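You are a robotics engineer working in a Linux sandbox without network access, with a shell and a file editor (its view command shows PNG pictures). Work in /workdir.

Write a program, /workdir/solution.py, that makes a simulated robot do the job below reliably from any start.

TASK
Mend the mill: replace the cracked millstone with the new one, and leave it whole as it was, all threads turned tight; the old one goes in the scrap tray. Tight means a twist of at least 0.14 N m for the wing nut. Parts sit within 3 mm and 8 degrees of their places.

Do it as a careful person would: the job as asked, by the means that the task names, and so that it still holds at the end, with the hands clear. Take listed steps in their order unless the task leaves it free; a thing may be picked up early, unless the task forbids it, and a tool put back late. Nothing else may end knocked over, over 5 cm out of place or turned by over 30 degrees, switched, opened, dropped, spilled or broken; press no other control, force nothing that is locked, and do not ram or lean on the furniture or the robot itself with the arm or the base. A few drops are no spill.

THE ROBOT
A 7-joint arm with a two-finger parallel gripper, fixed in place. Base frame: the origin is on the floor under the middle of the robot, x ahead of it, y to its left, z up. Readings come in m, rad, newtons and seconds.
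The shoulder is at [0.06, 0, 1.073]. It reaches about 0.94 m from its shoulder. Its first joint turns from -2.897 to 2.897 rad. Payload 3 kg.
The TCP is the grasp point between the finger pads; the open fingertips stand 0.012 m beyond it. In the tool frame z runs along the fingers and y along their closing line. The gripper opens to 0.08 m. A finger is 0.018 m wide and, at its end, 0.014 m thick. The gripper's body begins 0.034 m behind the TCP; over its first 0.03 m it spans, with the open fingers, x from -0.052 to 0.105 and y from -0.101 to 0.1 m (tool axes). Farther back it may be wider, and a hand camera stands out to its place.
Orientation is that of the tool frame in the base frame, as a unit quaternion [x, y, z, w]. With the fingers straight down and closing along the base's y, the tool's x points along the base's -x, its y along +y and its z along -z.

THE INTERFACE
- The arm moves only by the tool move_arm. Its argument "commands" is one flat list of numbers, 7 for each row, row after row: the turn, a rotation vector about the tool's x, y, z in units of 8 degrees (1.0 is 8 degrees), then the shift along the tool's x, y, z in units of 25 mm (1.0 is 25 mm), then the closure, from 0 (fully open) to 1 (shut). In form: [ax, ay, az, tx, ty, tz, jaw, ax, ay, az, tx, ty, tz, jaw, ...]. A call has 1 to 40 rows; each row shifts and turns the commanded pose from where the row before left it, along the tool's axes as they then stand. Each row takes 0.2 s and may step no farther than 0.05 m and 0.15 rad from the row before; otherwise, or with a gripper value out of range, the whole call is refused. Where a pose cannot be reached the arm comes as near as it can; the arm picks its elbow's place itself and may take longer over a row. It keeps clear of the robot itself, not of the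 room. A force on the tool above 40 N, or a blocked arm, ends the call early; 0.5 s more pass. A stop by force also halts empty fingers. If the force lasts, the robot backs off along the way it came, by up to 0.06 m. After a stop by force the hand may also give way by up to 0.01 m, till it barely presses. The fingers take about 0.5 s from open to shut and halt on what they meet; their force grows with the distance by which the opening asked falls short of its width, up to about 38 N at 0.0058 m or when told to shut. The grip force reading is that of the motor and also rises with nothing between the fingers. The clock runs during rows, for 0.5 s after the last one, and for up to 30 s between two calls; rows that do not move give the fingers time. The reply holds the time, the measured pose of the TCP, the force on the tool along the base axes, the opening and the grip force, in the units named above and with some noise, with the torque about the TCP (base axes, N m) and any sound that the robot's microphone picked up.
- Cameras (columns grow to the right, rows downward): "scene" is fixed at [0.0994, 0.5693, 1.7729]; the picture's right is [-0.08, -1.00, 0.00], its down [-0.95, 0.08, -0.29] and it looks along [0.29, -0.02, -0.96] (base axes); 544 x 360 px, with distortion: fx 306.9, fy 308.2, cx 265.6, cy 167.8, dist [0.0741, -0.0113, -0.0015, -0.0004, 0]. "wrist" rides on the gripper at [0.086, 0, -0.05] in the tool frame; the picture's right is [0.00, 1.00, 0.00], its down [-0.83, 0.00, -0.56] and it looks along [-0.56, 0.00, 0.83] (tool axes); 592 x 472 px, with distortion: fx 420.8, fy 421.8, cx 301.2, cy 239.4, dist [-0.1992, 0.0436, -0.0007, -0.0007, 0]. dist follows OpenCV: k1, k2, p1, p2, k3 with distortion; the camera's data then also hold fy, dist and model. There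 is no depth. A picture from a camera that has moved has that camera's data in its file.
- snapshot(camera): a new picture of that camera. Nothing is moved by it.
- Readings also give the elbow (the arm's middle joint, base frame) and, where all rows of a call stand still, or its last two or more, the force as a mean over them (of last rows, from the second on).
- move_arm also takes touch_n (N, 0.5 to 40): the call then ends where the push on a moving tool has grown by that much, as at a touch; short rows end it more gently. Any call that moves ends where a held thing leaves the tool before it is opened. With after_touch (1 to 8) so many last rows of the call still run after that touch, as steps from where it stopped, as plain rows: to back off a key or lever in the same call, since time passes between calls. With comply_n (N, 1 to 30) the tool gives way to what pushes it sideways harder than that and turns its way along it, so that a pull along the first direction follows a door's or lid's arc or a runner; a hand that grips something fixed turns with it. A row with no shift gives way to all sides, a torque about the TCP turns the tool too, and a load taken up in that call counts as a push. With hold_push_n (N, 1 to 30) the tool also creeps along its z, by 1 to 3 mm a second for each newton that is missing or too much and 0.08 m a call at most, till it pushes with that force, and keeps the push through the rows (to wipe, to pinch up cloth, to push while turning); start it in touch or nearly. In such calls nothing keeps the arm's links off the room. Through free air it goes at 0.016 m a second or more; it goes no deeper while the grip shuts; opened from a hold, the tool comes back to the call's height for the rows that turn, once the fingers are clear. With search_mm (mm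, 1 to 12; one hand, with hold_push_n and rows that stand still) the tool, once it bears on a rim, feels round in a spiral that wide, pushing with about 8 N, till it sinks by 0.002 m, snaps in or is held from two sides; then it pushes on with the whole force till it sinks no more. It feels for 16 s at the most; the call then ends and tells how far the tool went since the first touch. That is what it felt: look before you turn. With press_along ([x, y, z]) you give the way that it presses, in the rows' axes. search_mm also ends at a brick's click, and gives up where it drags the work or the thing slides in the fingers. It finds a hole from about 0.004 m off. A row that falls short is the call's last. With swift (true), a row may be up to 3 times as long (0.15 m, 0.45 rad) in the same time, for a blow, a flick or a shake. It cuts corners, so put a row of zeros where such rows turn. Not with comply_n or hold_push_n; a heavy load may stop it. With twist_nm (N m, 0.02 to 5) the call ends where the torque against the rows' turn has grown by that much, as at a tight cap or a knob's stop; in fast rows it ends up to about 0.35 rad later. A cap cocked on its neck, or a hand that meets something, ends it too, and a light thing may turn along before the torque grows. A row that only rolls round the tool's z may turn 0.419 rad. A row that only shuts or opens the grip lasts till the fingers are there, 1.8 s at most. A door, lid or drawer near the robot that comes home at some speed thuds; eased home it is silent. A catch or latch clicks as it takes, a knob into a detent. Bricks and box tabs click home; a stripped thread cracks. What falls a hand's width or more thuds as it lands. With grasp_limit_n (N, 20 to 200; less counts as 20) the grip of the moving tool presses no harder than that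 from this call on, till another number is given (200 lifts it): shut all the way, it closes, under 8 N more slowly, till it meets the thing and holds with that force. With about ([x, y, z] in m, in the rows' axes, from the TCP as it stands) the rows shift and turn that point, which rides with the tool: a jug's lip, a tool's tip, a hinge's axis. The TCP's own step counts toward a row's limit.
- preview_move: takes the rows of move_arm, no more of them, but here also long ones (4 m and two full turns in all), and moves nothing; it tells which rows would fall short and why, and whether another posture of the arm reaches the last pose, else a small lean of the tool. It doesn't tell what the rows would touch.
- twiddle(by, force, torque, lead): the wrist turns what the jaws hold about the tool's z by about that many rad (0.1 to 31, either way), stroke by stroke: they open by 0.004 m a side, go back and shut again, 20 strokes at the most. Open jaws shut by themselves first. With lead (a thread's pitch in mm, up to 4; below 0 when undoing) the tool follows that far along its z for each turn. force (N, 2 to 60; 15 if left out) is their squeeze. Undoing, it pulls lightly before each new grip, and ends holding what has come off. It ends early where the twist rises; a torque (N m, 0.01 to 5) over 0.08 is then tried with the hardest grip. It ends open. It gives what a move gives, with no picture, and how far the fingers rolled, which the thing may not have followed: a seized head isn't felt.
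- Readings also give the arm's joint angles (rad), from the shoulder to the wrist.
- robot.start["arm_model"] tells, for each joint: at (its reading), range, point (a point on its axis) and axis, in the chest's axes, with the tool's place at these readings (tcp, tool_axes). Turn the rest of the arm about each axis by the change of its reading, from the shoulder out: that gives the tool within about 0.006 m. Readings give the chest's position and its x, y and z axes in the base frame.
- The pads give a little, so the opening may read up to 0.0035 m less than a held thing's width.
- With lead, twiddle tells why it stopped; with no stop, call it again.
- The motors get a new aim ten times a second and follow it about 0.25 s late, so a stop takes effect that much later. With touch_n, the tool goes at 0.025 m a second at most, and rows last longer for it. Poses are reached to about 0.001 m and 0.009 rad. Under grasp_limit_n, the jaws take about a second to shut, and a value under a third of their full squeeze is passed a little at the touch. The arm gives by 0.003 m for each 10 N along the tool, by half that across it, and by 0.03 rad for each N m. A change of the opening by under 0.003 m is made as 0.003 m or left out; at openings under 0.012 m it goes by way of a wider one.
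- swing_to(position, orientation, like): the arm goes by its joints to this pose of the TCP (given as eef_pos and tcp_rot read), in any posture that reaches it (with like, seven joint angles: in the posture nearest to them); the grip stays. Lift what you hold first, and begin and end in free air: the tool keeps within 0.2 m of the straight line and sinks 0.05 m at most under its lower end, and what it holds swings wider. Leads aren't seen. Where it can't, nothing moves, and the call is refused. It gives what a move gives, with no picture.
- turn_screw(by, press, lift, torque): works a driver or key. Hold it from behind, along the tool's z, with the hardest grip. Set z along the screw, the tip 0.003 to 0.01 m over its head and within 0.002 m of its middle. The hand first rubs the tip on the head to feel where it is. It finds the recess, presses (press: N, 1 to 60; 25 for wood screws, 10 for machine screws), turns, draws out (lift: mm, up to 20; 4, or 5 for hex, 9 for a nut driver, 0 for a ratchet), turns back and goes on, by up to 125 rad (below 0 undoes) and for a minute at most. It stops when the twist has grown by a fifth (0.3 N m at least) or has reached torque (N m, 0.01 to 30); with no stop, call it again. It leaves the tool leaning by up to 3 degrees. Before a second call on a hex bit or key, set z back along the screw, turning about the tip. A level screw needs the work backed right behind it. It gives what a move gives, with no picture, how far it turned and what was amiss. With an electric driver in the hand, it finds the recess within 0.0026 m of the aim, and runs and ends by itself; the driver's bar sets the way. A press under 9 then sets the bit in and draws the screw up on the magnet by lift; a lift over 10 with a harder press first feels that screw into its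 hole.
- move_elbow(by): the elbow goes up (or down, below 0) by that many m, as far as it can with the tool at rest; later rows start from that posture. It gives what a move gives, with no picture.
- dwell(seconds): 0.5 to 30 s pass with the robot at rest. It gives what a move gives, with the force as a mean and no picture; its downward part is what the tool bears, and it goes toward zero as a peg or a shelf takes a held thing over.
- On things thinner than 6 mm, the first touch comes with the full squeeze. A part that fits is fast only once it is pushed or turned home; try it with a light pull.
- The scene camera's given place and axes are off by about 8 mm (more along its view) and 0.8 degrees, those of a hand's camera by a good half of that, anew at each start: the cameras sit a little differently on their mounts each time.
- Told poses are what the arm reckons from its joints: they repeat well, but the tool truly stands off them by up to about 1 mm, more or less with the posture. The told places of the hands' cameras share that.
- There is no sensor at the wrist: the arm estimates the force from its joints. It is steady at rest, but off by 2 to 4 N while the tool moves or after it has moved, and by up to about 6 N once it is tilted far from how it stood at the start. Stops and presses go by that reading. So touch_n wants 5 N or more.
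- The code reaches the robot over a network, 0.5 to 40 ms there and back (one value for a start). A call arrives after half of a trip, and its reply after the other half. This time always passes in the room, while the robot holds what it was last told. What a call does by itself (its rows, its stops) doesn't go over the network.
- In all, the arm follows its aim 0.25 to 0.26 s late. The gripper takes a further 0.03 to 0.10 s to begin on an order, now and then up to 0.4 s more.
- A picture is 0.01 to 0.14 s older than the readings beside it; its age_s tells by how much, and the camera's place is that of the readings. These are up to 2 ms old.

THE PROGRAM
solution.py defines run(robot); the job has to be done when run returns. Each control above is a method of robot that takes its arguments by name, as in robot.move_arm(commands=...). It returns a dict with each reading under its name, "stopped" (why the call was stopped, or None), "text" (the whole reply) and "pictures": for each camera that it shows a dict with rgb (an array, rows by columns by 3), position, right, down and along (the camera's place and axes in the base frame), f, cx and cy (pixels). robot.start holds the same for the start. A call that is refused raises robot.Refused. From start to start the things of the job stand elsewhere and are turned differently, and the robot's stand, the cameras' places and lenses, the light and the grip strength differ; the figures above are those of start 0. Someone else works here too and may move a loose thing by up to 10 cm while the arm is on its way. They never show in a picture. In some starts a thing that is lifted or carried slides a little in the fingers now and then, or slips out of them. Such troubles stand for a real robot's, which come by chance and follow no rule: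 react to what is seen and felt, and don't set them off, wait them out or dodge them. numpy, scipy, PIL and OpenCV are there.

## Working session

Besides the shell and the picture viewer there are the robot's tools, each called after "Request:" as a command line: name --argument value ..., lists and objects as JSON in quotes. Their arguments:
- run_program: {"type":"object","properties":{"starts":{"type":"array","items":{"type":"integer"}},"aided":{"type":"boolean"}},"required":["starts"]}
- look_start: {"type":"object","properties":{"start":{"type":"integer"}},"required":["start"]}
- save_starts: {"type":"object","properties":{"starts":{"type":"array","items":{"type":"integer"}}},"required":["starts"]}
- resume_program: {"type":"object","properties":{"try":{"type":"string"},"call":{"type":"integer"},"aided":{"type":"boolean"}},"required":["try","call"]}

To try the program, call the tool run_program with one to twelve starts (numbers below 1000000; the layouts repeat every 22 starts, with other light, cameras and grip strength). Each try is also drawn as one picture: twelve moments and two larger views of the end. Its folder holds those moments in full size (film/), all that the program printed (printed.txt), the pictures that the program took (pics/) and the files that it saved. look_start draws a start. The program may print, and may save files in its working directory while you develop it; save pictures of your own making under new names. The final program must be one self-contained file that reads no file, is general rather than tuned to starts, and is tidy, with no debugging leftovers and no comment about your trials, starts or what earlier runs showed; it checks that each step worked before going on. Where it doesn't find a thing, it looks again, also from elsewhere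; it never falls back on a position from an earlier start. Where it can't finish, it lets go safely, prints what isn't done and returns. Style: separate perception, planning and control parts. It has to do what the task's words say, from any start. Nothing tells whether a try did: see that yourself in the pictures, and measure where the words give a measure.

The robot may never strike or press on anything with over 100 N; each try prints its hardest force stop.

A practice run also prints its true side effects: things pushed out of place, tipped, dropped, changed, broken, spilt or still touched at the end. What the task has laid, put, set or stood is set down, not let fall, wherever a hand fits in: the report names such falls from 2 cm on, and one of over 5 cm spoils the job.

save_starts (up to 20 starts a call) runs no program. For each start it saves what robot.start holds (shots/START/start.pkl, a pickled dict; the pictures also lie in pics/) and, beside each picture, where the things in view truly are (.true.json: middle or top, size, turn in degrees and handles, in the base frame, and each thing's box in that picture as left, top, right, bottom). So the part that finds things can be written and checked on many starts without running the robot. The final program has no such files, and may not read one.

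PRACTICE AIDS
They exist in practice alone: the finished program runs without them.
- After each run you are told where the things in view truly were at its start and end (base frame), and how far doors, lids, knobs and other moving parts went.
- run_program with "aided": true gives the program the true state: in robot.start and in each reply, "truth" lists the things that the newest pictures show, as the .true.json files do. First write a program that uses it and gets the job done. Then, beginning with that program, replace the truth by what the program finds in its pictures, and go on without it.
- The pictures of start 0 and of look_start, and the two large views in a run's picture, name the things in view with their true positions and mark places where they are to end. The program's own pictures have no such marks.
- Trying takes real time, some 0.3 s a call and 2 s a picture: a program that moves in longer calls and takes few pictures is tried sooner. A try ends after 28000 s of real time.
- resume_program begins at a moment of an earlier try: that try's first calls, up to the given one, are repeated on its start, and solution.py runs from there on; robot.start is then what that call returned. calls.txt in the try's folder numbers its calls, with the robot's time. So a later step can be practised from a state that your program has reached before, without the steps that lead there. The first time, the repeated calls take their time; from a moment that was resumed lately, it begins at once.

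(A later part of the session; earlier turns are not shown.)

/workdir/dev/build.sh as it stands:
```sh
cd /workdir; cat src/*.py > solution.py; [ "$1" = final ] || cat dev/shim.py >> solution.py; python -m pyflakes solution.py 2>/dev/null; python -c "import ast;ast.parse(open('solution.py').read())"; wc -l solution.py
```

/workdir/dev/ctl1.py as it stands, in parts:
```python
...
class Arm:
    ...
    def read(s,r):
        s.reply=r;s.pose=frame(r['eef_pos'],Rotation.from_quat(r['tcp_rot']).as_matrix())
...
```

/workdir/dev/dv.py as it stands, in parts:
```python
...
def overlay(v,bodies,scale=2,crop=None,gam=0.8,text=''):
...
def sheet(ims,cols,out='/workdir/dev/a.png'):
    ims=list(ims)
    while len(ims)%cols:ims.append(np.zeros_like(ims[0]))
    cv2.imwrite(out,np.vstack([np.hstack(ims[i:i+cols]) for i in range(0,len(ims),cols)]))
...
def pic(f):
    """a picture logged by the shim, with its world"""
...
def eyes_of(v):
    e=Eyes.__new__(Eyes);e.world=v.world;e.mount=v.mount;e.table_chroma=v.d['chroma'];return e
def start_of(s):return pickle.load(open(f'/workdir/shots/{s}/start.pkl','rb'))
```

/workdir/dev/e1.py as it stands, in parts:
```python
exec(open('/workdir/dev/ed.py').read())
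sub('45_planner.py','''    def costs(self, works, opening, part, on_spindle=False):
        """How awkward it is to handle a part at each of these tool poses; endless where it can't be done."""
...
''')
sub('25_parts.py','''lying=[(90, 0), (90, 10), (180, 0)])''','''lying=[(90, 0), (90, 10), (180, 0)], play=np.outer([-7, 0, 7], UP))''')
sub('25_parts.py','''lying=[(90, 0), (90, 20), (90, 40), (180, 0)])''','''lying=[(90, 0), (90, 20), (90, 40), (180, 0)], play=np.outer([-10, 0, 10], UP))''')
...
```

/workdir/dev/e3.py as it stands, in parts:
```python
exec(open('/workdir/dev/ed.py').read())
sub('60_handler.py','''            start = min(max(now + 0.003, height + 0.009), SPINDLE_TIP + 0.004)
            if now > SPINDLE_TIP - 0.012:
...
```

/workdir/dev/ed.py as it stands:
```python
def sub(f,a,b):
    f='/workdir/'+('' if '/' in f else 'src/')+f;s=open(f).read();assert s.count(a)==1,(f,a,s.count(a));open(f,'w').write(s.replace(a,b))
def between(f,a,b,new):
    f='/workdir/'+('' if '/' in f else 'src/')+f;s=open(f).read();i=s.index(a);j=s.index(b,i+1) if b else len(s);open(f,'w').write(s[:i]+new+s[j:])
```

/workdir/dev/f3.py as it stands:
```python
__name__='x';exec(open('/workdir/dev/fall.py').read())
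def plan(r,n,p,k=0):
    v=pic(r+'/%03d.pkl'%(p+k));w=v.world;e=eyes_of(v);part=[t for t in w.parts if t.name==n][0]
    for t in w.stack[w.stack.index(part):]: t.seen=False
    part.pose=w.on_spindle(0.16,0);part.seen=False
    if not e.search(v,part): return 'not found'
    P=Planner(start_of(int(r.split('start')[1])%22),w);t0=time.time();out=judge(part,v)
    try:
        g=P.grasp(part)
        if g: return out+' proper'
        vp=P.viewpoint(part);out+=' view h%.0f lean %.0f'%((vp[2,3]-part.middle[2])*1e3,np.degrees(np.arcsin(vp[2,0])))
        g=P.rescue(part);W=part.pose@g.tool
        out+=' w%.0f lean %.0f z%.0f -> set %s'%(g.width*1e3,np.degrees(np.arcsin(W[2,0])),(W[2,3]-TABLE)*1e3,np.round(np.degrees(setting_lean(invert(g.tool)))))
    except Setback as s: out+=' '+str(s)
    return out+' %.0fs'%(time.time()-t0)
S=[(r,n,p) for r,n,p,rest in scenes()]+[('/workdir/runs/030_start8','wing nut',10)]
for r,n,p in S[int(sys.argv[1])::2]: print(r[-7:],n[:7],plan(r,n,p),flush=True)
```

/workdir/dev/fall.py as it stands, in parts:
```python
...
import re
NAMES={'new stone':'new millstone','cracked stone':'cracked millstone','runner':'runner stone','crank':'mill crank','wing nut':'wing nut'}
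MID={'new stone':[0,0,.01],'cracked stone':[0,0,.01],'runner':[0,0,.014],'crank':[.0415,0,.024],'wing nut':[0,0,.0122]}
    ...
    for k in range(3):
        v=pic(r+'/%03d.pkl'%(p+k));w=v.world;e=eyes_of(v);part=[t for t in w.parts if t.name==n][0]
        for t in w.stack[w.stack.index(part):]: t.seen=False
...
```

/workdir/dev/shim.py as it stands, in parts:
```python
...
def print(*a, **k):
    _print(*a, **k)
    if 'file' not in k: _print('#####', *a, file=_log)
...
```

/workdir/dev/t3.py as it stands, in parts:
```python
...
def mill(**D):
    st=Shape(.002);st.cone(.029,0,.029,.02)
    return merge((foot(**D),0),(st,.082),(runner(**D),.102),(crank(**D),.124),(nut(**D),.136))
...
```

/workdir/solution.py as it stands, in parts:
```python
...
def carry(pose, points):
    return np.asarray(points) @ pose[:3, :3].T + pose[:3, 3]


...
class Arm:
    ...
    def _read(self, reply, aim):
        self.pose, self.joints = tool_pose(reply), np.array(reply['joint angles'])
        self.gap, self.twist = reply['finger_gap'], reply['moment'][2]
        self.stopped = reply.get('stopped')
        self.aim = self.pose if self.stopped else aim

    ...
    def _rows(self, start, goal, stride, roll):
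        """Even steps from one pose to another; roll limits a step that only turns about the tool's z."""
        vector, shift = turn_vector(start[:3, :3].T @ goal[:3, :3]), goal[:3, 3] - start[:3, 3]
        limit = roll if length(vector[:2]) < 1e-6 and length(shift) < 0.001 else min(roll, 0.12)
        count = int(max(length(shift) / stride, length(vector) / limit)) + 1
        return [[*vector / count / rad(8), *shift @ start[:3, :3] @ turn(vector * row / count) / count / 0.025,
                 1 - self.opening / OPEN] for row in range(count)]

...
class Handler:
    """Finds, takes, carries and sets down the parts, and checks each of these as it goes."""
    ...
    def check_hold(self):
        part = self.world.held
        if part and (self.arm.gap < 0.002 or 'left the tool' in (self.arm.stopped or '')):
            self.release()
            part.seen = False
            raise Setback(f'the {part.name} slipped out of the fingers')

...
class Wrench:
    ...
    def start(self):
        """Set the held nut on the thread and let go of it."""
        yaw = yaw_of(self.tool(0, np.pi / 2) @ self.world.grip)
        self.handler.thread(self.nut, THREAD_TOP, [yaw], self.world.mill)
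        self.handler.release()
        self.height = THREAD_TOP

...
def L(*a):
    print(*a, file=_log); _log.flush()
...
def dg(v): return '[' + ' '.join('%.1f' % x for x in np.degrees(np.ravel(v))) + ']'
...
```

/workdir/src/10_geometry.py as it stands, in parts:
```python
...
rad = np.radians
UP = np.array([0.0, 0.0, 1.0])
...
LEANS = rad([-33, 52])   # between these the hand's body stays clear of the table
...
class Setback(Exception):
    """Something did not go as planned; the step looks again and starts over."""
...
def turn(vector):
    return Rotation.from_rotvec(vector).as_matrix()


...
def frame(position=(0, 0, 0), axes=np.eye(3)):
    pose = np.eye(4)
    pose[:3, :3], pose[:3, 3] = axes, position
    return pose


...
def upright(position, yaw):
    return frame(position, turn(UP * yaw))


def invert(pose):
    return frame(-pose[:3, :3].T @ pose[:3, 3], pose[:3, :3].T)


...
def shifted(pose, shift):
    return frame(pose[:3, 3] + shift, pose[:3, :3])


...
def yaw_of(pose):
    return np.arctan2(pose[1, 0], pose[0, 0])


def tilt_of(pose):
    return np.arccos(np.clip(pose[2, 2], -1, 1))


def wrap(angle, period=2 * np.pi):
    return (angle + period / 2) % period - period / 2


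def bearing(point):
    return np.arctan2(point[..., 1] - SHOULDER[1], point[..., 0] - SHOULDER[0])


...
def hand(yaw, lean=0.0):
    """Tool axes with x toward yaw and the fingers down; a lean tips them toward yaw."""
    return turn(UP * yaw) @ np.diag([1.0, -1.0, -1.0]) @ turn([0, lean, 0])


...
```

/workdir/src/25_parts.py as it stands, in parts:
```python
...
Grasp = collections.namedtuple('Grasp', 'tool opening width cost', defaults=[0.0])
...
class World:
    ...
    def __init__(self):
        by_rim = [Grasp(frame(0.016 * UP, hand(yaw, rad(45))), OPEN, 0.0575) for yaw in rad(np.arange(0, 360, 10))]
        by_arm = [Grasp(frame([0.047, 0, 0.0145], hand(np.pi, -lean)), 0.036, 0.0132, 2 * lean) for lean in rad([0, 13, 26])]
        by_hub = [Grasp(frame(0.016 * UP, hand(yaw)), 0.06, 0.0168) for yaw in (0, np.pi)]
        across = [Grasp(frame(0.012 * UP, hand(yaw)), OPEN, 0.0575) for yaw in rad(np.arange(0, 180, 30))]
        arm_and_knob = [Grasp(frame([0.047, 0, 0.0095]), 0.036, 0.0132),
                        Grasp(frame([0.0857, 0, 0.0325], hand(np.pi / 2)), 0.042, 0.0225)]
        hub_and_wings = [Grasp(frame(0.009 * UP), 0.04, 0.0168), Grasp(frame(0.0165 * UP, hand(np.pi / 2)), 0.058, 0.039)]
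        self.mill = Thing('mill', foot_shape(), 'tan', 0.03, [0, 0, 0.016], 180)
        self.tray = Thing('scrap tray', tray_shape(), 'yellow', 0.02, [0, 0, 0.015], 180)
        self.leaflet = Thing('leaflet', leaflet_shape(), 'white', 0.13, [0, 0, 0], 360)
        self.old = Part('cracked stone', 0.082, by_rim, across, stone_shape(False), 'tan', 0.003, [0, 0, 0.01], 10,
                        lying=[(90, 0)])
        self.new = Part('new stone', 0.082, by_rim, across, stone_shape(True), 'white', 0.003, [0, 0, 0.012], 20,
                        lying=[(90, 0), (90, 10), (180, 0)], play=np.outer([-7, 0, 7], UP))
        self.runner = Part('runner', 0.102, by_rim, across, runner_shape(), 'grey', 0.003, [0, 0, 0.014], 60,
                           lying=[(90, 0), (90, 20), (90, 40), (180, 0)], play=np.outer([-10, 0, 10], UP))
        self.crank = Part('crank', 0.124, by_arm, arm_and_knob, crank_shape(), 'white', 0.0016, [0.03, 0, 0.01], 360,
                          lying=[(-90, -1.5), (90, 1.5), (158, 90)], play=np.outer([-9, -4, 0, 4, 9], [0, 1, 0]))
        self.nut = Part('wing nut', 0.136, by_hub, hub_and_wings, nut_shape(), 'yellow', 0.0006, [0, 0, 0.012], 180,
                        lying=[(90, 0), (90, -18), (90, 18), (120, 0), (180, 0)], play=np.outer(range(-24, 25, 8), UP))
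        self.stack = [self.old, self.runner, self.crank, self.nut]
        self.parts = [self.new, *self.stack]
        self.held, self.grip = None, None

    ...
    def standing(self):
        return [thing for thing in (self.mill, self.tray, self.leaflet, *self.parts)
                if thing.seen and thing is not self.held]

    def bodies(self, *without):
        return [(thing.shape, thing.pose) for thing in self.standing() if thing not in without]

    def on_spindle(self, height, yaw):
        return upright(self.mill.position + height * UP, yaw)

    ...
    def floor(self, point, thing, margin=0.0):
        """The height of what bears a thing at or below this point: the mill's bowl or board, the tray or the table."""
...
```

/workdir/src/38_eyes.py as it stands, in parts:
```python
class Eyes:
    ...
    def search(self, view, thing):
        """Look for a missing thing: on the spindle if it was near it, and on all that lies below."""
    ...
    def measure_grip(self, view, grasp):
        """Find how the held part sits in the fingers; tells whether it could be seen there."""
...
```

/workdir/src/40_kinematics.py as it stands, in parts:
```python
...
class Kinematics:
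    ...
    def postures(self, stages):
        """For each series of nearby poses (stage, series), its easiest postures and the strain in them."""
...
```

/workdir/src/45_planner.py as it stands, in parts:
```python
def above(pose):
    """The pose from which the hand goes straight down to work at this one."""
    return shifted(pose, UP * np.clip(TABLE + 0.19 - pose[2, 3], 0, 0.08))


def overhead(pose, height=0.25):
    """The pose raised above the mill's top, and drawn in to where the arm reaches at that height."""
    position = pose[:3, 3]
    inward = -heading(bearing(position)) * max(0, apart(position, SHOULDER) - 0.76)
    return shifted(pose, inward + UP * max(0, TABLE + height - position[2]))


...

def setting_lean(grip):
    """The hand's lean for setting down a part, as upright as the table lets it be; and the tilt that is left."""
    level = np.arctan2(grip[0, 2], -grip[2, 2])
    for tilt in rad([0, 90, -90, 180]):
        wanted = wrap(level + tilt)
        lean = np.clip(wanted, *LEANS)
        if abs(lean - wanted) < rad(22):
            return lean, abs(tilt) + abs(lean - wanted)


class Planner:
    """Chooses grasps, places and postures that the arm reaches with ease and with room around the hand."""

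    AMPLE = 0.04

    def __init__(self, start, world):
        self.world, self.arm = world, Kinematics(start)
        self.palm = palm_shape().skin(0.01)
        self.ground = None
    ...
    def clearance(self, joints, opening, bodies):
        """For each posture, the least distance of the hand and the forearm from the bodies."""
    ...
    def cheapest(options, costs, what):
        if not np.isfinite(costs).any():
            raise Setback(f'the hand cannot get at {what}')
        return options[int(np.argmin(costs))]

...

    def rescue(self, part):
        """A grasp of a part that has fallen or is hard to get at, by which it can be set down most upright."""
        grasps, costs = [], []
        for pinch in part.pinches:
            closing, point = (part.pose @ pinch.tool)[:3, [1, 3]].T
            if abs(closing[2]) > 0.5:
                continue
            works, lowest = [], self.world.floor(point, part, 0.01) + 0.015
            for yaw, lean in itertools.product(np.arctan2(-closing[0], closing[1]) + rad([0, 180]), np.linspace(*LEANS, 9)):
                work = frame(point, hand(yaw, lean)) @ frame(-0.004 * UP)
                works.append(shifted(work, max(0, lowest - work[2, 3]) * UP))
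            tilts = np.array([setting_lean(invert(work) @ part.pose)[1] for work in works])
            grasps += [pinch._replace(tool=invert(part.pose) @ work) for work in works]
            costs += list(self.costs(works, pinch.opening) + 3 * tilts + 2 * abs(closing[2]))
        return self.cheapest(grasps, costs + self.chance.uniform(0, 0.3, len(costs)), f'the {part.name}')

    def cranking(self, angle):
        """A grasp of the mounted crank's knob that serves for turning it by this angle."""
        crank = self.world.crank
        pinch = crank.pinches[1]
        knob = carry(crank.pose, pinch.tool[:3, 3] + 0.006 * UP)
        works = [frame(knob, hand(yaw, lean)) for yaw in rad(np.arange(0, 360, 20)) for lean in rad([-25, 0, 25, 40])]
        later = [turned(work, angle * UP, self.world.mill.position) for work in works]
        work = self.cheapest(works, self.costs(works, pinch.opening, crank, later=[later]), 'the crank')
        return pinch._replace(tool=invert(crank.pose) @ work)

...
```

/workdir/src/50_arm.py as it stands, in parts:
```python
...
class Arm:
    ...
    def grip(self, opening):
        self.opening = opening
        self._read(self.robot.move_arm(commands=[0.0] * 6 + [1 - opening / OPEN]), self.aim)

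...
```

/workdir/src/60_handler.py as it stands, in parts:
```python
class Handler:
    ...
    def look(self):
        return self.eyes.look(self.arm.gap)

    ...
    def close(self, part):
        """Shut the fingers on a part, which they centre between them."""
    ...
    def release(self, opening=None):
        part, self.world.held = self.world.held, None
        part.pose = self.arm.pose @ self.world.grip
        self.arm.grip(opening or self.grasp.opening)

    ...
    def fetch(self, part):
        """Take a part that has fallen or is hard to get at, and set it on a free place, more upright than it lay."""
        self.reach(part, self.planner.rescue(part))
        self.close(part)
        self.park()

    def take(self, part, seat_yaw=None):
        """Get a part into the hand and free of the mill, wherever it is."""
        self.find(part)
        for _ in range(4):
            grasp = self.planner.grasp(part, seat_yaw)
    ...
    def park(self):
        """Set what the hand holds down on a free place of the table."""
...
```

```bash
cd /workdir && cat > dev/f4.py <<'E'
__name__='x';exec(open('/workdir/dev/fall.py').read())
ims=[]
for r,n,p in [('/workdir/runs/032_start11','crank',15),('/workdir/runs/032_start18','wing nut',10),('/workdir/runs/030_start8','wing nut',10)]:
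    v=pic(r+'/%03d.pkl'%p);w=v.world;e=eyes_of(v);part=[t for t in w.parts if t.name==n][0]
    for t in w.stack[w.stack.index(part):]: t.seen=False
    part.pose=w.on_spindle(0.16,0);part.seen=False;e.search(v,part)
    ims.append(overlay(v,[(part.shape,part.pose)]+w.bodies(part),scale=1))
    P=Planner(start_of(int(r.split('start')[1])%22),w);print(r,n,part.position,w.leaflet.pose[:3,3],np.degrees(yaw_of(w.leaflet.pose)))
    for pinch in part.pinches:
        closing,point=(part.pose@pinch.tool)[:3,[1,3]].T;print(' pinch',pinch.width,closing)
        if abs(closing[2])>.5:continue
        for yaw,lean in itertools.product(np.arctan2(-closing[0], closing[1]) + rad([0, 180]), np.linspace(*LEANS, 5)):
            work=frame(point,hand(yaw,lean))@frame(-.004*UP);work=shifted(work,max(0,w.floor(point,part,.01)+.015-work[2,3])*UP)
            ps,c=P.arm.postures([[overhead(work)],[above(work)],[work]])
            print('   yaw %4.0f lean %3.0f strain %.2f'%(np.degrees(wrap(yaw-bearing(point))),np.degrees(lean),c[0]),{t.name:round(1e3*min(P.clearance(j,pinch.opening,[(t.shape,t.pose)])[0] for j in ps)) for t in w.standing() if np.isfinite(c[0]) and min(P.clearance(j,pinch.opening,[(t.shape,t.pose)])[0] for j in ps)<.01})
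sheet(ims,3)
E
OMP_NUM_THREADS=1 python dev/f4.py
```

```text
/workdir/runs/032_start11 crank [ 0.4141 -0.0512  0.7557] [ 0.834 -0.096  0.74 ] -73.99999999999997
 pinch 0.0132 [-0.9679 -0.2458 -0.0516]
   yaw  119 lean -33 strain inf {}
   yaw  119 lean -12 strain inf {}
   yaw  119 lean  10 strain 0.23 {'mill': -7, 'cracked stone': -2, 'runner': -3}
   yaw  119 lean  31 strain 0.10 {'mill': -7, 'cracked stone': 1, 'runner': 2, 'crank': 0}
   yaw  119 lean  52 strain 0.10 {'mill': -7, 'crank': -2}
   yaw  -61 lean -33 strain 0.10 {'mill': -7, 'cracked stone': 7, 'runner': 9, 'crank': 0}
   yaw  -61 lean -12 strain 0.20 {'mill': -7, 'cracked stone': -2, 'runner': -3, 'crank': 10}
   yaw  -61 lean  10 strain 0.34 {'mill': -7, 'cracked stone': -2, 'runner': -3}
   yaw  -61 lean  31 strain 0.24 {'mill': -6, 'cracked stone': -2, 'runner': 0}
   yaw  -61 lean  52 strain 0.24 {'mill': -7, 'cracked stone': 8, 'runner': 8}
 pinch 0.0225 [ 0.2087 -0.9014  0.3792]
   yaw -147 lean -33 strain inf {}
   yaw -147 lean -12 strain 0.63 {'crank': 0}
   yaw -147 lean  10 strain 0.20 {'crank': -1}
   yaw -147 lean  31 strain 0.10 {'mill': 5, 'cracked stone': 9, 'runner': 1, 'crank': -2}
   yaw -147 lean  52 strain 0.10 {'mill': -12, 'cracked stone': -7, 'runner': -11, 'crank': -2}
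   yaw   33 lean -33 strain 0.33 {'mill': -6, 'cracked stone': 6, 'runner': -2, 'crank': -2}
   yaw   33 lean -12 strain 1.38 {'mill': -7, 'cracked stone': 6, 'crank': -1}
   yaw   33 lean  10 strain inf {}
   yaw   33 lean  31 strain inf {}
   yaw   33 lean  52 strain inf {}
/workdir/runs/032_start18 wing nut [0.6756 0.0431 0.7491] [0.888 0.114 0.74 ] -82.00000000000001
 pinch 0.0168 [ 0.0115 -0.0122  0.9999]
 pinch 0.039 [ 0.6239 -0.7813 -0.0167]
   yaw -145 lean -33 strain 0.22 {'mill': -8, 'wing nut': 8}
   yaw -145 lean -12 strain 0.20 {'mill': -8, 'crank': 3, 'wing nut': 8}
   yaw -145 lean  10 strain 0.10 {'mill': -7, 'cracked stone': 3, 'runner': 0, 'crank': -7, 'wing nut': 8}
   yaw -145 lean  31 strain 0.10 {'mill': -10, 'cracked stone': -9, 'runner': -10, 'crank': -7, 'wing nut': 8}
   yaw -145 lean  52 strain 0.11 {'mill': -17, 'cracked stone': -9, 'runner': -11, 'crank': -5, 'wing nut': 8}
   yaw   35 lean -33 strain 0.38 {'mill': -11, 'cracked stone': -10, 'runner': -9, 'crank': -9, 'wing nut': 8}
   yaw   35 lean -12 strain 0.46 {'mill': -7, 'cracked stone': -5, 'runner': -4, 'crank': -7, 'wing nut': 8}
   yaw   35 lean  10 strain 0.69 {'mill': -8, 'cracked stone': -7, 'runner': -8, 'crank': 0, 'wing nut': 8}
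   yaw   35 lean  31 strain 0.22 {'mill': -8, 'runner': 9, 'wing nut': 8}
   yaw   35 lean  52 strain inf {}
/workdir/runs/030_start8 wing nut [ 0.855  -0.0115  0.749 ] [0.888 0.066 0.74 ] -96.00000000000001
 pinch 0.0168 [-0.014   0.0189  0.9997]
 pinch 0.039 [ 0.3964  0.918  -0.0118]
   yaw  -22 lean -33 strain inf {}
   yaw  -22 lean -12 strain inf {}
   yaw  -22 lean  10 strain 0.12 {'mill': -8, 'leaflet': -32, 'cracked stone': -3, 'runner': -3, 'crank': 8, 'wing nut': 8}
   yaw  -22 lean  31 strain 0.18 {'mill': -7, 'leaflet': -8, 'cracked stone': -7, 'runner': -20, 'crank': -6, 'wing nut': 8}
   yaw  -22 lean  52 strain 0.29 {'mill': -9, 'leaflet': -6, 'cracked stone': -7, 'runner': -17, 'crank': -2, 'wing nut': 8}
   yaw  158 lean -33 strain 0.19 {'mill': -7, 'leaflet': -7, 'cracked stone': -8, 'runner': -21, 'crank': -8, 'wing nut': 8}
   yaw  158 lean -12 strain 0.11 {'mill': -6, 'leaflet': -6, 'cracked stone': 0, 'runner': -2, 'crank': 10, 'wing nut': 8}
   yaw  158 lean  10 strain inf {}
   yaw  158 lean  31 strain inf {}
   yaw  158 lean  52 strain inf {}
```

View /workdir/dev/a.png

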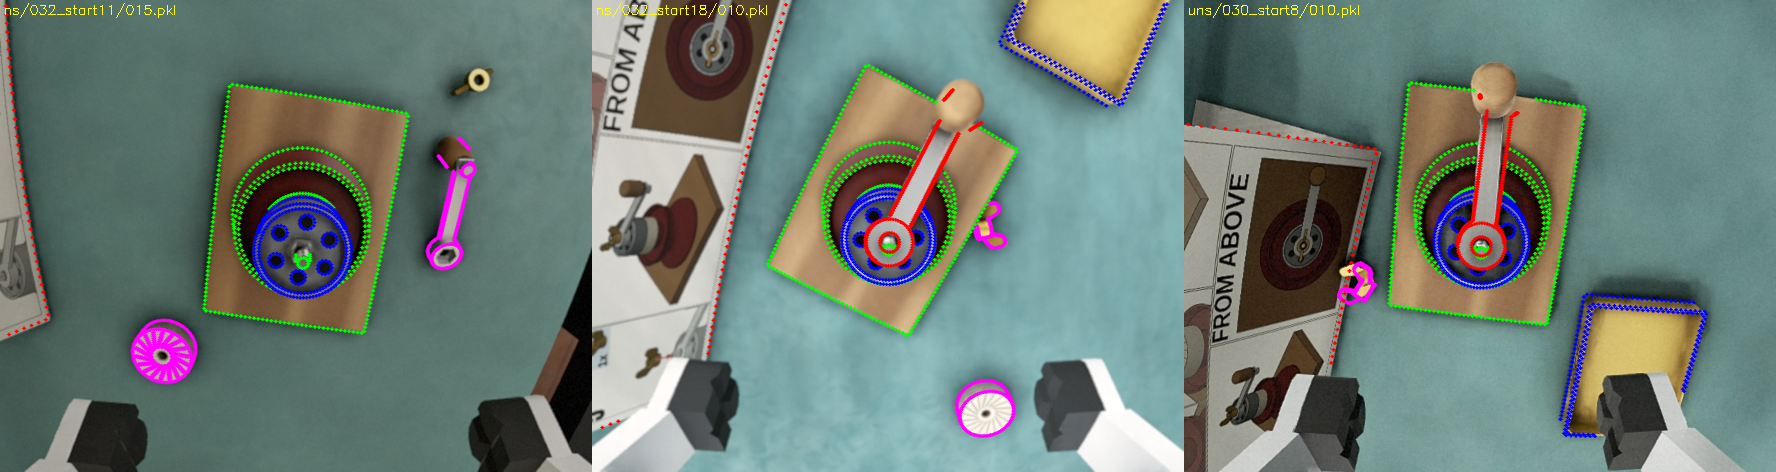

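```bash
cd /workdir && python - <<'E'
exec(open('dev/ed.py').read())
between('25_parts.py','        arm_and_knob = ','        self.mill = ','''        arm_and_knob = [Grasp(frame([0.047, 0, 0.0095]), 0.048, 0.0132),
                        Grasp(frame([0.0857, 0, 0.0325], hand(np.pi / 2)), 0.042, 0.0225)]
        any_side = [Grasp(frame(0.009 * UP), 0.044, 0.0168), Grasp(frame(0.0165 * UP, hand(np.pi / 2)), 0.058, 0.039),
                    Grasp(frame(0.009 * UP, turn([np.pi / 2, 0, 0])), 0.044, 0.014)]
''')
sub('25_parts.py','hub_and_wings','any_side')
between('45_planner.py','    def rescue(self','    def cranking','''    def rescue(self, part):
        """A grasp of a part that has fallen or is hard to get at, by which it can be set down most upright.

        Where the hand has no room to close squarely on it, the fingers close askew and turn it.
        """
        grasps, costs = [], []
        for pinch, skew in itertools.product(part.pinches, rad([0, -25, 25, -45, 45])):
            closing, point = (part.pose @ pinch.tool)[:3, [1, 3]].T
            if abs(closing[2]) > 0.5:
                continue
            works, lowest = [], self.world.floor(point, part, 0.01) + 0.015
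            for side, lean in itertools.product((0, np.pi), np.linspace(*LEANS, 9)):
                work = frame(point, hand(np.arctan2(-closing[0], closing[1]) + side + skew, lean)) @ frame(-0.004 * UP)
                works.append(shifted(work, max(0, lowest - work[2, 3]) * UP))
            tilts = np.array([setting_lean(invert(work) @ part.pose)[1] for work in works])
            grasps += [pinch._replace(tool=invert(part.pose) @ work) for work in works]
            costs += list(self.costs(works, pinch.opening) + 2 * tilts + 2 * abs(closing[2]) + 12 * abs(skew))
        return self.cheapest(grasps, costs + self.chance.uniform(0, 0.3, len(costs)), f'the {part.name}')

''')
between('45_planner.py','def setting_lean','class Planner','''def setting_lean(grip):
    """The hand's lean for setting down a part, as upright as the table lets it be; and the part's tilt then."""
    level = np.arctan2(grip[0, 2], -grip[2, 2]) if abs(grip[1, 2]) < 0.8 else 0
    for wanted in wrap(level + rad([0, 90, -90, 180])):
        lean = np.clip(wanted, *LEANS)
        if abs(lean - wanted) < rad(22):
            return lean, tilt_of(frame(axes=hand(0, lean)) @ grip)


''')
sub('60_handler.py','''        self.close(part)
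        self.park()
''','''        self.close(part)
        if not self.eyes.measure_grip(self.look(), self.grasp):
            self.release()
            part.seen = False
            raise Setback(f'the {part.name} has turned between the fingers')
        self.park()
''')
E
(OMP_NUM_THREADS=1 python dev/f3.py 0 > /tmp/a.txt 2>&1 & OMP_NUM_THREADS=1 python dev/f3.py 1 > /tmp/b.txt 2>&1; wait); cat /tmp/a.txt /tmp/b.txt | grep -v proper
```

```text
_start0 wing nu err [0 0 0] tilt 0/0 view h110 lean 25 w39 lean -1 z20 -> set [-1.  0.] 2s
_start0 runner err [0 1 0] tilt 38/37 view h110 lean 25 w58 lean -1 z31 -> set [36.  4.] 3s
_start1 wing nu err [ -8   1 -18] tilt 0/0 view h110 lean 25 w39 lean 41 z31 -> set [41.  0.] 2s
start11 crank err [ 1 -1  0] tilt 157/158 view h110 lean 25 w13 lean -22 z28 -> set [48. 90.] 2s
start12 wing nu err [ 0 -1  0] tilt 0/0 view h110 lean 25 w39 lean -1 z20 -> set [-1.  0.] 2s
start12 runner err [-1 -3 -1] tilt 155/155 view h110 lean 25 w58 lean -12 z46 -> set [52. 91.] 5s
start13 wing nu err [1 0 0] tilt 92/90 view h110 lean 25 w39 lean 41 z15 -> set [43. 90.] 2s
start13 runner err [2 1 1] tilt 88/86 view h110 lean 25 w58 lean -22 z33 -> set [52. 14.] 1s
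start16 wing nu err [ 1 -2  0] tilt 0/0 view h110 lean 25 w17 lean 31 z15 -> set [31.  0.] 2s
start17 wing nu err [ 0 -1  0] tilt 90/90 view h110 lean 25 w14 lean 41 z15 -> set [ 0. 90.] 2s
start18 wing nu err [0 1 0] tilt 90/90 view h110 lean 25 w39 lean -22 z15 -> set [52. 47.] 2s
start18 runner err [3 1 1] tilt 91/86 view h110 lean 25 w58 lean -22 z33 -> set [52. 16.] 2s
_start3 wing nu err [-1  0 -2] tilt 119/120 view h110 lean 25 w39 lean -12 z31 -> set [17. 90.] 2s
_start3 runner err [-1  1 -1] tilt 162/162 view h110 lean 25 w58 lean -33 z44 -> set [ 52. 102.] 4s
_start9 wing nu err [ 0 -1  0] tilt 0/0 view h110 lean 25 w39 lean 9 z20 -> set [9. 0.] 2s
_start8 wing nu err [-1  8 -2] tilt 89/75 view h110 lean 25 the hand cannot get at the wing nut 2s
_start0 crank err [1 3 3] tilt 92/91 view h110 lean 25 w22 lean 52 z21 -> set [-33.   7.] 1s
_start0 cracked not found
_start1 crank not found
start11 cracked err [ 1 -2  1] tilt 23/23 view h110 lean 25 w58 lean -1 z27 -> set [22.  2.] 5s
start12 crank err [-2  0 -5] tilt 91/91 view h110 lean 25 w22 lean 20 z18 -> set [21. 90.] 1s
start12 cracked err [ 0 -1  1] tilt 56/56 view h110 lean 25 w58 lean 41 z34 -> set [-15.   5.] 2s
start13 crank err [ 0 -1  0] tilt 158/158 view h110 lean 25 w13 lean -12 z28 -> set [52. 95.] 2s
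start16 crank err [38 29 44] tilt 119/91 view h110 lean 25 w13 lean 41 z63 -> set [ 52. 109.] 1s
start18 crank err [ 0  1 -1] tilt 91/91 view h110 lean 25 w22 lean 20 z15 -> set [21. 90.] 1s
start18 cracked err [2 1 3] tilt 43/43 view h110 lean 25 w58 lean 20 z33 -> set [-23.   1.] 2s
_start3 crank err [1 0 3] tilt 81/91 view h110 lean 25 w22 lean -33 z22 -> set [48.  0.] 1s
_start3 cracked err [1 0 1] tilt 34/34 view h110 lean 25 w58 lean -1 z32 -> set [33.  4.] 4s
_start9 crank err [-1  1 -2] tilt 0/0 view h110 lean 25 w22 lean 41 z51 -> set [42.  0.] 2s
```

```bash
cd /workdir && cat > dev/drop2.py <<'E'

# ---- experiment: let each part fall once somewhere along a carry
_sw = Handler.swing
DONE = collections.Counter(); RNG = []
def _swing(self, pose, posture):
    part, arm = self.world.held, self.arm
    if not RNG: RNG.append(np.random.default_rng(int(abs(arm.robot.start['pictures']['wrist']['f']) * 1e4) + SEED))
    if not part or DONE[part.name] >= TIMES or RNG[0].random() > 0.4: return _sw(self, pose, posture)
    DONE[part.name] += 1
    rows = np.array(arm._rows(arm.aim, pose, 0.03, 0.14))[:34]; k = RNG[0].integers(1, len(rows) + 1)
    rows = np.vstack([rows, np.zeros((4, 7))]); rows[k:, 6] = 0
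    arm._read(arm.robot.move_arm(commands=rows[:k + 4].ravel().tolist()), pose); arm.aim = arm.pose; arm.grip(0)
    print('DROP', part.name, np.round(carry(invert(self.world.mill.pose), arm.pose[:3, 3]) * 1e3))
    self.check_hold()
Handler.swing = _swing
_rs = Planner.rescue
def _rescue(self, part):
    g = _rs(self, part); W = part.pose @ g.tool
    L('      RESCUE w%.0f lean %.0f -> %s' % (g.width * 1e3, np.degrees(np.arcsin(W[2, 0])), dg(setting_lean(invert(g.tool))))); return g
Planner.rescue = _rescue
SEED, TIMES = 1, 1
E
bash dev/build.sh; cat dev/drop2.py >> solution.py
```

```text
1784 solution.py
```

Request:
run_program --starts '[0,1,3,9]' --aided true

```text
start 0: the program ran to its end; ended at 1133 s after 782 calls; force stops 0; side effects: none; picture: runs/036_start0/film.png
truly, at the start (base frame, m): seed mill foot middle [0.405, 0.573, 0.815], turned -33.0 degrees; new millstone middle [0.168, 0.645, 0.75], turned 131.0 degrees; runner stone middle [0.405, 0.573, 0.856], turned -33.0 degrees; mill crank middle [0.44, 0.55, 0.887], turned -33.0 degrees; wing nut middle [0.405, 0.573, 0.888], turned -33.0 degrees; cracked millstone middle [0.405, 0.573, 0.832], turned -33.0 degrees; scrap tray top [0.679, 0.41, 0.744], turned -45.0 degrees
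truly, at the end (base frame, m): seed mill foot middle [0.404, 0.572, 0.815], turned -33.0 degrees; new millstone middle [0.404, 0.572, 0.832], turned 147.0 degrees; runner stone middle [0.404, 0.573, 0.856], turned -32.0 degrees; mill crank middle [0.438, 0.549, 0.887], turned -35.0 degrees; wing nut middle [0.404, 0.572, 0.888], turned -163.0 degrees; cracked millstone middle [0.677, 0.405, 0.754], turned -76.0 degrees; scrap tray top [0.676, 0.407, 0.744], turned -45.0 degrees
DROP wing nut [ 102. -130.  250.]
take off the wing nut: the wing nut slipped out of the fingers
take off the runner: the runner slipped out of the fingers
DROP cracked stone [170.  12. 251.]
put the cracked stone in the scrap tray: the cracked stone slipped out of the fingers
DROP crank [ 80. -50. 251.]
fit the crank: the crank slipped out of the fingers
fit the crank: the crank slipped out of the fingers
The mill is mended.

start 1: the program ran to its end; ended at 397 s after 263 calls; force stops 1, the hardest at 44 N; side effects: none; picture: runs/036_start1/film.png
truly, at the start (base frame, m): seed mill foot middle [0.588, 0.545, 0.815], turned -70.0 degrees; new millstone middle [0.417, 0.471, 0.75], turned 19.0 degrees; runner stone middle [0.588, 0.545, 0.856], turned -70.0 degrees; mill crank middle [0.603, 0.506, 0.887], turned -70.0 degrees; wing nut middle [0.588, 0.545, 0.888], turned -70.0 degrees; cracked millstone middle [0.588, 0.545, 0.832], turned -70.0 degrees; scrap tray top [0.785, 0.375, 0.744], turned -45.0 degrees
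truly, at the end (base frame, m): seed mill foot middle [0.588, 0.546, 0.815], turned -70.0 degrees; new millstone middle [0.417, 0.471, 0.75], turned 19.0 degrees; runner stone middle [0.588, 0.546, 0.856], turned -67.0 degrees; mill crank middle [0.606, 0.505, 0.883], turned -68.0 degrees; wing nut middle [0.585, 0.47, 0.77], turned -147.0 degrees; cracked millstone middle [0.588, 0.546, 0.832], turned -68.0 degrees; scrap tray top [0.785, 0.375, 0.744], turned -45.0 degrees
DROP wing nut [158. -72. 249.]
take off the wing nut: the wing nut slipped out of the fingers
take off the wing nut: the fingers missed the wing nut
take off the wing nut: the hand did not get where it should: stopped in row 3: the force on the tool passed its limit at 44 N (the readings are from after the stop); the commanded pose is now the measured one
take off the wing nut: the hand cannot get at the wing nut
take off the wing nut: the hand cannot get at the wing nut
take off the wing nut: the hand cannot get at the wing nut
take off the wing nut: the hand cannot get at the wing nut
take off the wing nut: the hand cannot get at the wing nut
take off the wing nut: the hand cannot get at the wing nut
take off the wing nut: the hand cannot get at the wing nut
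Not done: take off the wing nut; take off the crank; take off the runner; put the cracked stone in the scrap tray; fit the new stone; fit the runner; fit the crank; screw on the wing nut; turn the crank to where it stood; turn the wing nut tight; draw the hand back

start 3: the program ran to its end; ended at 913 s after 724 calls; force stops 0; side effects: none; picture: runs/036_start3/film.png
truly, at the start (base frame, m): seed mill foot middle [0.5, 0.505, 0.815], turned 19.0 degrees; new millstone middle [0.226, 0.505, 0.75], turned -65.0 degrees; runner stone middle [0.5, 0.505, 0.856], turned 19.0 degrees; mill crank middle [0.54, 0.518, 0.887], turned 19.0 degrees; wing nut middle [0.5, 0.505, 0.888], turned 19.0 degrees; cracked millstone middle [0.5, 0.505, 0.832], turned 19.0 degrees; scrap tray top [0.679, 0.339, 0.744], turned -45.0 degrees
truly, at the end (base frame, m): seed mill foot middle [0.5, 0.505, 0.815], turned 19.0 degrees; new millstone middle [0.5, 0.505, 0.832], turned -42.0 degrees; runner stone middle [0.499, 0.505, 0.856], turned 21.0 degrees; mill crank middle [0.539, 0.518, 0.887], turned 18.0 degrees; wing nut middle [0.5, 0.505, 0.888], turned 8.0 degrees; cracked millstone middle [0.679, 0.34, 0.754], turned 3.0 degrees; scrap tray top [0.679, 0.339, 0.744], turned -45.0 degrees
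DROP wing nut [ -53. -151.  250.]
take off the wing nut: the wing nut slipped out of the fingers
fit the new stone: something keeps the fingers off the new stone
DROP new stone [-204.   53.  249.]
fit the new stone: the new stone slipped out of the fingers
screw on the wing nut: the wing nut is not where it was
The mill is mended.

start 9: the program ran to its end; ended at 1196 s after 825 calls; force stops 0; side effects: none; picture: runs/036_start9/film.png
truly, at the start (base frame, m): seed mill foot middle [0.577, -0.018, 0.815], turned -51.0 degrees; new millstone middle [0.742, 0.203, 0.75], turned 59.0 degrees; runner stone middle [0.577, -0.018, 0.856], turned -51.0 degrees; mill crank middle [0.604, -0.05, 0.887], turned -51.0 degrees; wing nut middle [0.577, -0.018, 0.888], turned -51.0 degrees; cracked millstone middle [0.577, -0.018, 0.832], turned -51.0 degrees; scrap tray top [0.77, -0.24, 0.744], turned -90.0 degrees
truly, at the end (base frame, m): seed mill foot middle [0.577, -0.019, 0.815], turned -51.0 degrees; new millstone middle [0.577, -0.018, 0.832], turned 129.0 degrees; runner stone middle [0.576, -0.018, 0.856], turned -50.0 degrees; mill crank middle [0.603, -0.051, 0.887], turned -52.0 degrees; wing nut middle [0.577, -0.019, 0.888], turned 136.0 degrees; cracked millstone middle [0.77, -0.242, 0.754], turned -67.0 degrees; scrap tray top [0.77, -0.24, 0.744], turned -90.0 degrees
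DROP wing nut [ 137. -118.  249.]
take off the wing nut: the wing nut slipped out of the fingers
DROP new stone [ -3.  -0. 330.]
fit the new stone: the new stone slipped out of the fingers
fit the crank: the crank slipped out of the fingers
DROP crank [-132.  208.  251.]
fit the crank: the crank slipped out of the fingers
fit the crank: the crank is not where it was
The mill is mended.
```

```bash
cd /workdir && awk '/DROP wing/,0' runs/036_start1/log.txt | head -75 | cut -c1-200
```

```text
##### DROP wing nut [158. -72. 249.]
c154 t222.7 move_1 p[573.5 375.0 989.6] g59.5 F[0, 0, -1] Mz0.07 q3 0.38 q7 -2.69  
##### take off the wing nut: the wing nut slipped out of the fingers
c155 t224.2 swing p[573.7 374.1 1009.1] g59.5 F[-1, 1, -3] Mz0.03 [0.47, 0.31, 0.22, 1.84, -0.3, 0.98, -2.15]  
c156 t225.6 swing p[574.3 375.0 1039.7] g59.5 F[-1, 2, 0] Mz-0.10 [0.68, 0.25, 0.03, 1.86, -0.42, 0.98, -1.61]  
c157 pic 010
      SEE wing nut q0.93 [578.8 467.3 756.0] yaw[168.2] tilt[0.1] ERR [-2.2 2.3 -1.8] yaw [0.2] truetilt 0  
c158 t228.8 swing p[578.7 467.6 989.5] g59.5 F[-2, 2, 0] Mz-0.13 [0.35, 0.41, 0.4, 1.91, -0.52, 0.47, -2.55]  
c159 t230.0 move_3 p[578.3 466.8 929.7] g59.5 F[0, 2, -2] Mz0.06 q3 0.33 q7 -2.45  
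c160 t231.1 move_3 p[579.0 467.6 878.3] g59.5 F[0, 1, 0] Mz-0.13 q3 0.25 q7 -2.37  
c161 pic 011
      SEE wing nut q0.90 [578.4 466.2 755.9] yaw[167.7] tilt[0.1] ERR [-2.6 1.2 -1.9] yaw [-0.3] truetilt 0  
      RESCUE w39 lean -33 -> [-32.9 0.1]
c162 t235.2 move_6 p[578.6 467.4 989.4] g59.5 F[-2, 2, 0] Mz-0.22 q3 0.43 q7 -2.54  
c163 t237.1 swing p[571.9 473.2 989.9] g59.5 F[-2, 1, -2] Mz-0.15 [0.78, 0.37, -0.04, 1.94, 0.15, 0.39, -1.68]  
c164 t239.1 swing p[577.2 464.1 990.3] g59.5 F[-2, 2, 0] Mz-0.18 [1.1, 0.38, -0.35, 1.98, 0.73, 0.29, -0.76]  
c165 t240.8 move_6 p[577.9 464.8 856.3] g59.5 F[-1, 2, 0] Mz-0.15 q3 -0.02 q7 -1.14  
c166 t241.5 move_1 p[577.0 465.1 855.6] g59.5 F[-1, 2, -1] Mz-0.11 q3 -0.03 q7 -1.14  
c167 pic 012
      SEE wing nut q0.78 [580.9 467.8 756.8] yaw[167.8] tilt[0.2] ERR [-0.1 2.7 -1.0] yaw [-0.2] truetilt 0  
c168 t242.8 move_1 p[579.2 466.5 856.9] g59.5 F[0, 1, -1] Mz-0.15 q3 -0.04 q7 -1.12  
c169 t247.3 move_20{'touch_n': 10} p[579.2 466.1 777.3] g59.5 F[0, 1, 0] Mz-0.10 q3 0.21 q7 -1.36  
c170 pic 013
      SEE wing nut q0.70 [580.3 466.8 758.0] yaw[168.3] tilt[0.1] ERR [-0.8 1.8 0.2] yaw [0.3] truetilt 0  
c171 t248.5 move_1{'touch_n': 10} p[578.8 464.5 778.6] g59.5 F[0, 2, 0] Mz-0.11 q3 0.22 q7 -1.38  
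c172 t249.2 move_1{'touch_n': 10} p[579.0 464.4 777.1] g59.5 F[0, 1, 0] Mz0.00 q3 0.22 q7 -1.38  
c173 t250.2 move_1 p[579.1 464.6 777.4] g15.8 F[0, 1, 0] Mz-0.14 q3 0.22 q7 -1.38  
c174 t251.6 move_1 p[579.1 464.6 777.4] g58.3 F[0, 1, 0] Mz-0.14 q3 0.22 q7 -1.38  
##### take off the wing nut: the fingers missed the wing nut
c175 t254.2 move_10 p[578.3 464.3 988.6] g58.3 F[0, 2, -2] Mz-0.12 q3 -0.32 q7 -0.77  
c176 t256.1 swing p[569.0 488.3 1001.7] g58.3 F[-2, 2, -1] Mz-0.03 [0.65, 0.4, 0.13, 1.8, -0.1, 0.63, -1.03]  
c177 t257.6 swing p[581.0 466.9 1040.5] g58.3 F[0, 1, 0] Mz0.08 [0.78, 0.44, 0.03, 1.57, -0.4, 1.07, -1.66]  
c178 pic 014
      SEE wing nut q0.92 [582.6 473.0 756.0] yaw[34.0] tilt[0.1] ERR [-2.5 3.0 -1.8] yaw [1.0] truetilt 0  
c179 t260.5 swing p[582.9 472.8 989.9] g58.3 F[-1, 1, 0] Mz-0.12 [0.35, 0.43, 0.42, 1.87, -0.53, 0.49, -2.55]  
c180 t261.7 move_3 p[582.5 473.5 929.4] g58.3 F[-1, 1, 0] Mz-0.03 q3 0.34 q7 -2.46  
c181 t262.8 move_3 p[583.0 473.0 878.4] g58.3 F[-1, 1, -1] Mz0.05 q3 0.27 q7 -2.38  
c182 pic 015
      SEE wing nut q0.00 [582.6 473.0 756.0] yaw[34.0] tilt[0.1] ERR [-2.5 3.0 -1.8] yaw [1.0] truetilt 0  REJECTED
c183 t264.7 move_6 p[582.4 472.8 989.8] g58.3 F[0, 1, -1] Mz-0.06 q3 0.44 q7 -2.54  
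c184 t266.4 swing p[595.9 460.0 993.4] g58.3 F[-1, 2, 0] Mz-0.01 [0.52, 0.42, 0.22, 1.81, -0.26, 0.6, -1.77]  
c185 t268.3 swing p[601.2 452.3 999.9] g58.3 F[-1, 2, -1] Mz-0.13 [0.56, 0.43, 0.15, 1.74, -0.09, 0.72, -0.94]  
c186 t270.2 swing p[599.5 450.3 1007.9] g58.3 F[-2, 1, -2] Mz-0.21 [0.59, 0.44, 0.1, 1.68, 0.07, 0.85, -0.1]  
c187 t272.0 swing p[591.5 455.8 1021.3] g58.3 F[-2, 2, -2] Mz-0.13 [0.61, 0.45, 0.06, 1.62, 0.22, 0.97, 0.75]  
c188 t273.9 swing p[579.8 467.0 1040.0] g58.3 F[-2, 1, -2] Mz-0.08 [0.67, 0.46, -0.02, 1.55, 0.4, 1.1, 1.58]  
c189 pic 016
      SEE wing nut q0.91 [583.3 472.0 756.0] yaw[33.4] tilt[0.1] ERR [-1.7 2.0 -1.8] yaw [0.4] truetilt 0  
c190 t276.9 swing p[592.4 453.5 1019.0] g58.3 F[0, 1, 0] Mz-0.09 [0.6, 0.45, 0.07, 1.61, 0.22, 0.98, 0.75]  
c191 t278.7 swing p[600.4 446.5 1004.6] g58.3 F[0, 1, 0] Mz-0.04 [0.53, 0.44, 0.17, 1.68, 0.02, 0.85, -0.07]  
c192 t280.5 swing p[602.6 448.0 995.6] g58.3 F[-1, 0, 0] Mz0.00 [0.47, 0.44, 0.25, 1.74, -0.16, 0.74, -0.9]  
c193 t282.4 swing p[597.8 457.0 991.2] g58.3 F[-1, 2, -1] Mz-0.19 [0.42, 0.43, 0.32, 1.81, -0.34, 0.6, -1.73]  
c194 t284.2 swing p[583.5 472.0 990.0] g58.3 F[-1, 2, -1] Mz-0.07 [0.34, 0.43, 0.42, 1.88, -0.54, 0.48, -2.54]  
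c195 t285.3 move_3 p[583.2 472.1 929.4] g58.3 F[-1, 0, 0] Mz0.06 q3 0.34 q7 -2.44  
c196 t286.4 move_3 p[583.0 471.9 877.3] g58.3 F[1, 0, 0] Mz0.09 q3 0.27 q7 -2.36  
c197 pic 017
      SEE wing nut q0.00 [583.3 472.0 756.0] yaw[33.4] tilt[0.1] ERR [-1.7 2.0 -1.8] yaw [0.4] truetilt 0  REJECTED
c198 t288.3 move_6 p[582.8 471.5 989.6] g58.3 F[-1, 2, -1] Mz-0.15 q3 0.44 q7 -2.53  
c199 t290.1 swing p[542.6 409.8 1071.1] g58.3 F[-1, 3, -2] Mz-0.17 [0.52, 0.14, 0.22, 1.98, -0.29, 0.79, -1.73]  
c200 t292.0 swing p[469.7 344.8 1143.7] g58.3 F[0, 1, -1] Mz-0.09 [0.62, -0.13, 0.12, 2.05, -0.13, 1.13, -0.88]  
c201 t293.9 swing p[372.5 280.5 1199.7] g58.3 F[-2, 1, 0] Mz-0.08 [0.72, -0.39, 0.01, 2.14, 0.01, 1.47, -0.01]  
c202 pic 018
      SEE wing nut q0.90 [583.6 472.8 756.2] yaw[33.6] tilt[0.1] ERR [-1.3 2.8 -1.6] yaw [0.6] truetilt 0  
c203 t296.8 swing p[472.4 342.5 1140.9] g58.3 F[-2, 2, 0] Mz0.01 [0.6, -0.12, 0.14, 2.05, -0.17, 1.14, -0.85]  
c204 t298.6 swing p[545.3 408.6 1066.9] g58.3 F[-1, 2, 0] Mz-0.02 [0.47, 0.15, 0.28, 1.96, -0.34, 0.81, -1.71]  
c205 t300.5 swing p[583.4 473.1 989.9] g58.3 F[-2, 2, 0] Mz-0.05 [0.38, 0.42, 0.38, 1.88, -0.51, 0.48, -2.56]  
c206 t301.6 move_3 p[583.2 473.0 929.6] g58.3 F[0, 2, -2] Mz0.04 q3 0.31 q7 -2.47  
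c207 t302.7 move_3 p[583.7 472.9 878.4] g58.3 F[-1, 2, -1] Mz-0.05 q3 0.24 q7 -2.39  
c208 pic 019
      SEE wing nut q0.00 [583.6 472.8 756.2] yaw[33.6] tilt[0.1] ERR [-1.3 2.8 -1.6] yaw [0.6] truetilt 0  REJECTED
c209 t304.6 move_6 p[582.8 472.6 990.1] g58.3 F[0, 2, -1] Mz-0.16 q3 0.41 q7 -2.55  
c210 t306.4 swing p[615.0 304.4 1072.3] g58.3 F[0, 0, -1] Mz-0.14 [0.3, 0.14, 0.24, 1.97, -0.28, 0.79, -1.74]  
c211 t308.3 swing p[573.1 154.9 1143.8] g58.3 F[-1, 2, -1] Mz-0.01 [0.2, -0.13, 0.13, 2.05, -0.13, 1.13, -0.88]  
c212 t310.2 swing p[476.9 50.5 1200.2] g58.3 F[-1, 2, 0] Mz0.04 [0.09, -0.4, 0.02, 2.14, 0.01, 1.47, -0.0]  
c213 pic 020
      SEE wing nut q0.97 [579.9 490.8 740.2] yaw[129.0] tilt[0.0] ERR [-5.1 20.8 -17.6] yaw [-84.0] truetilt 0  
```

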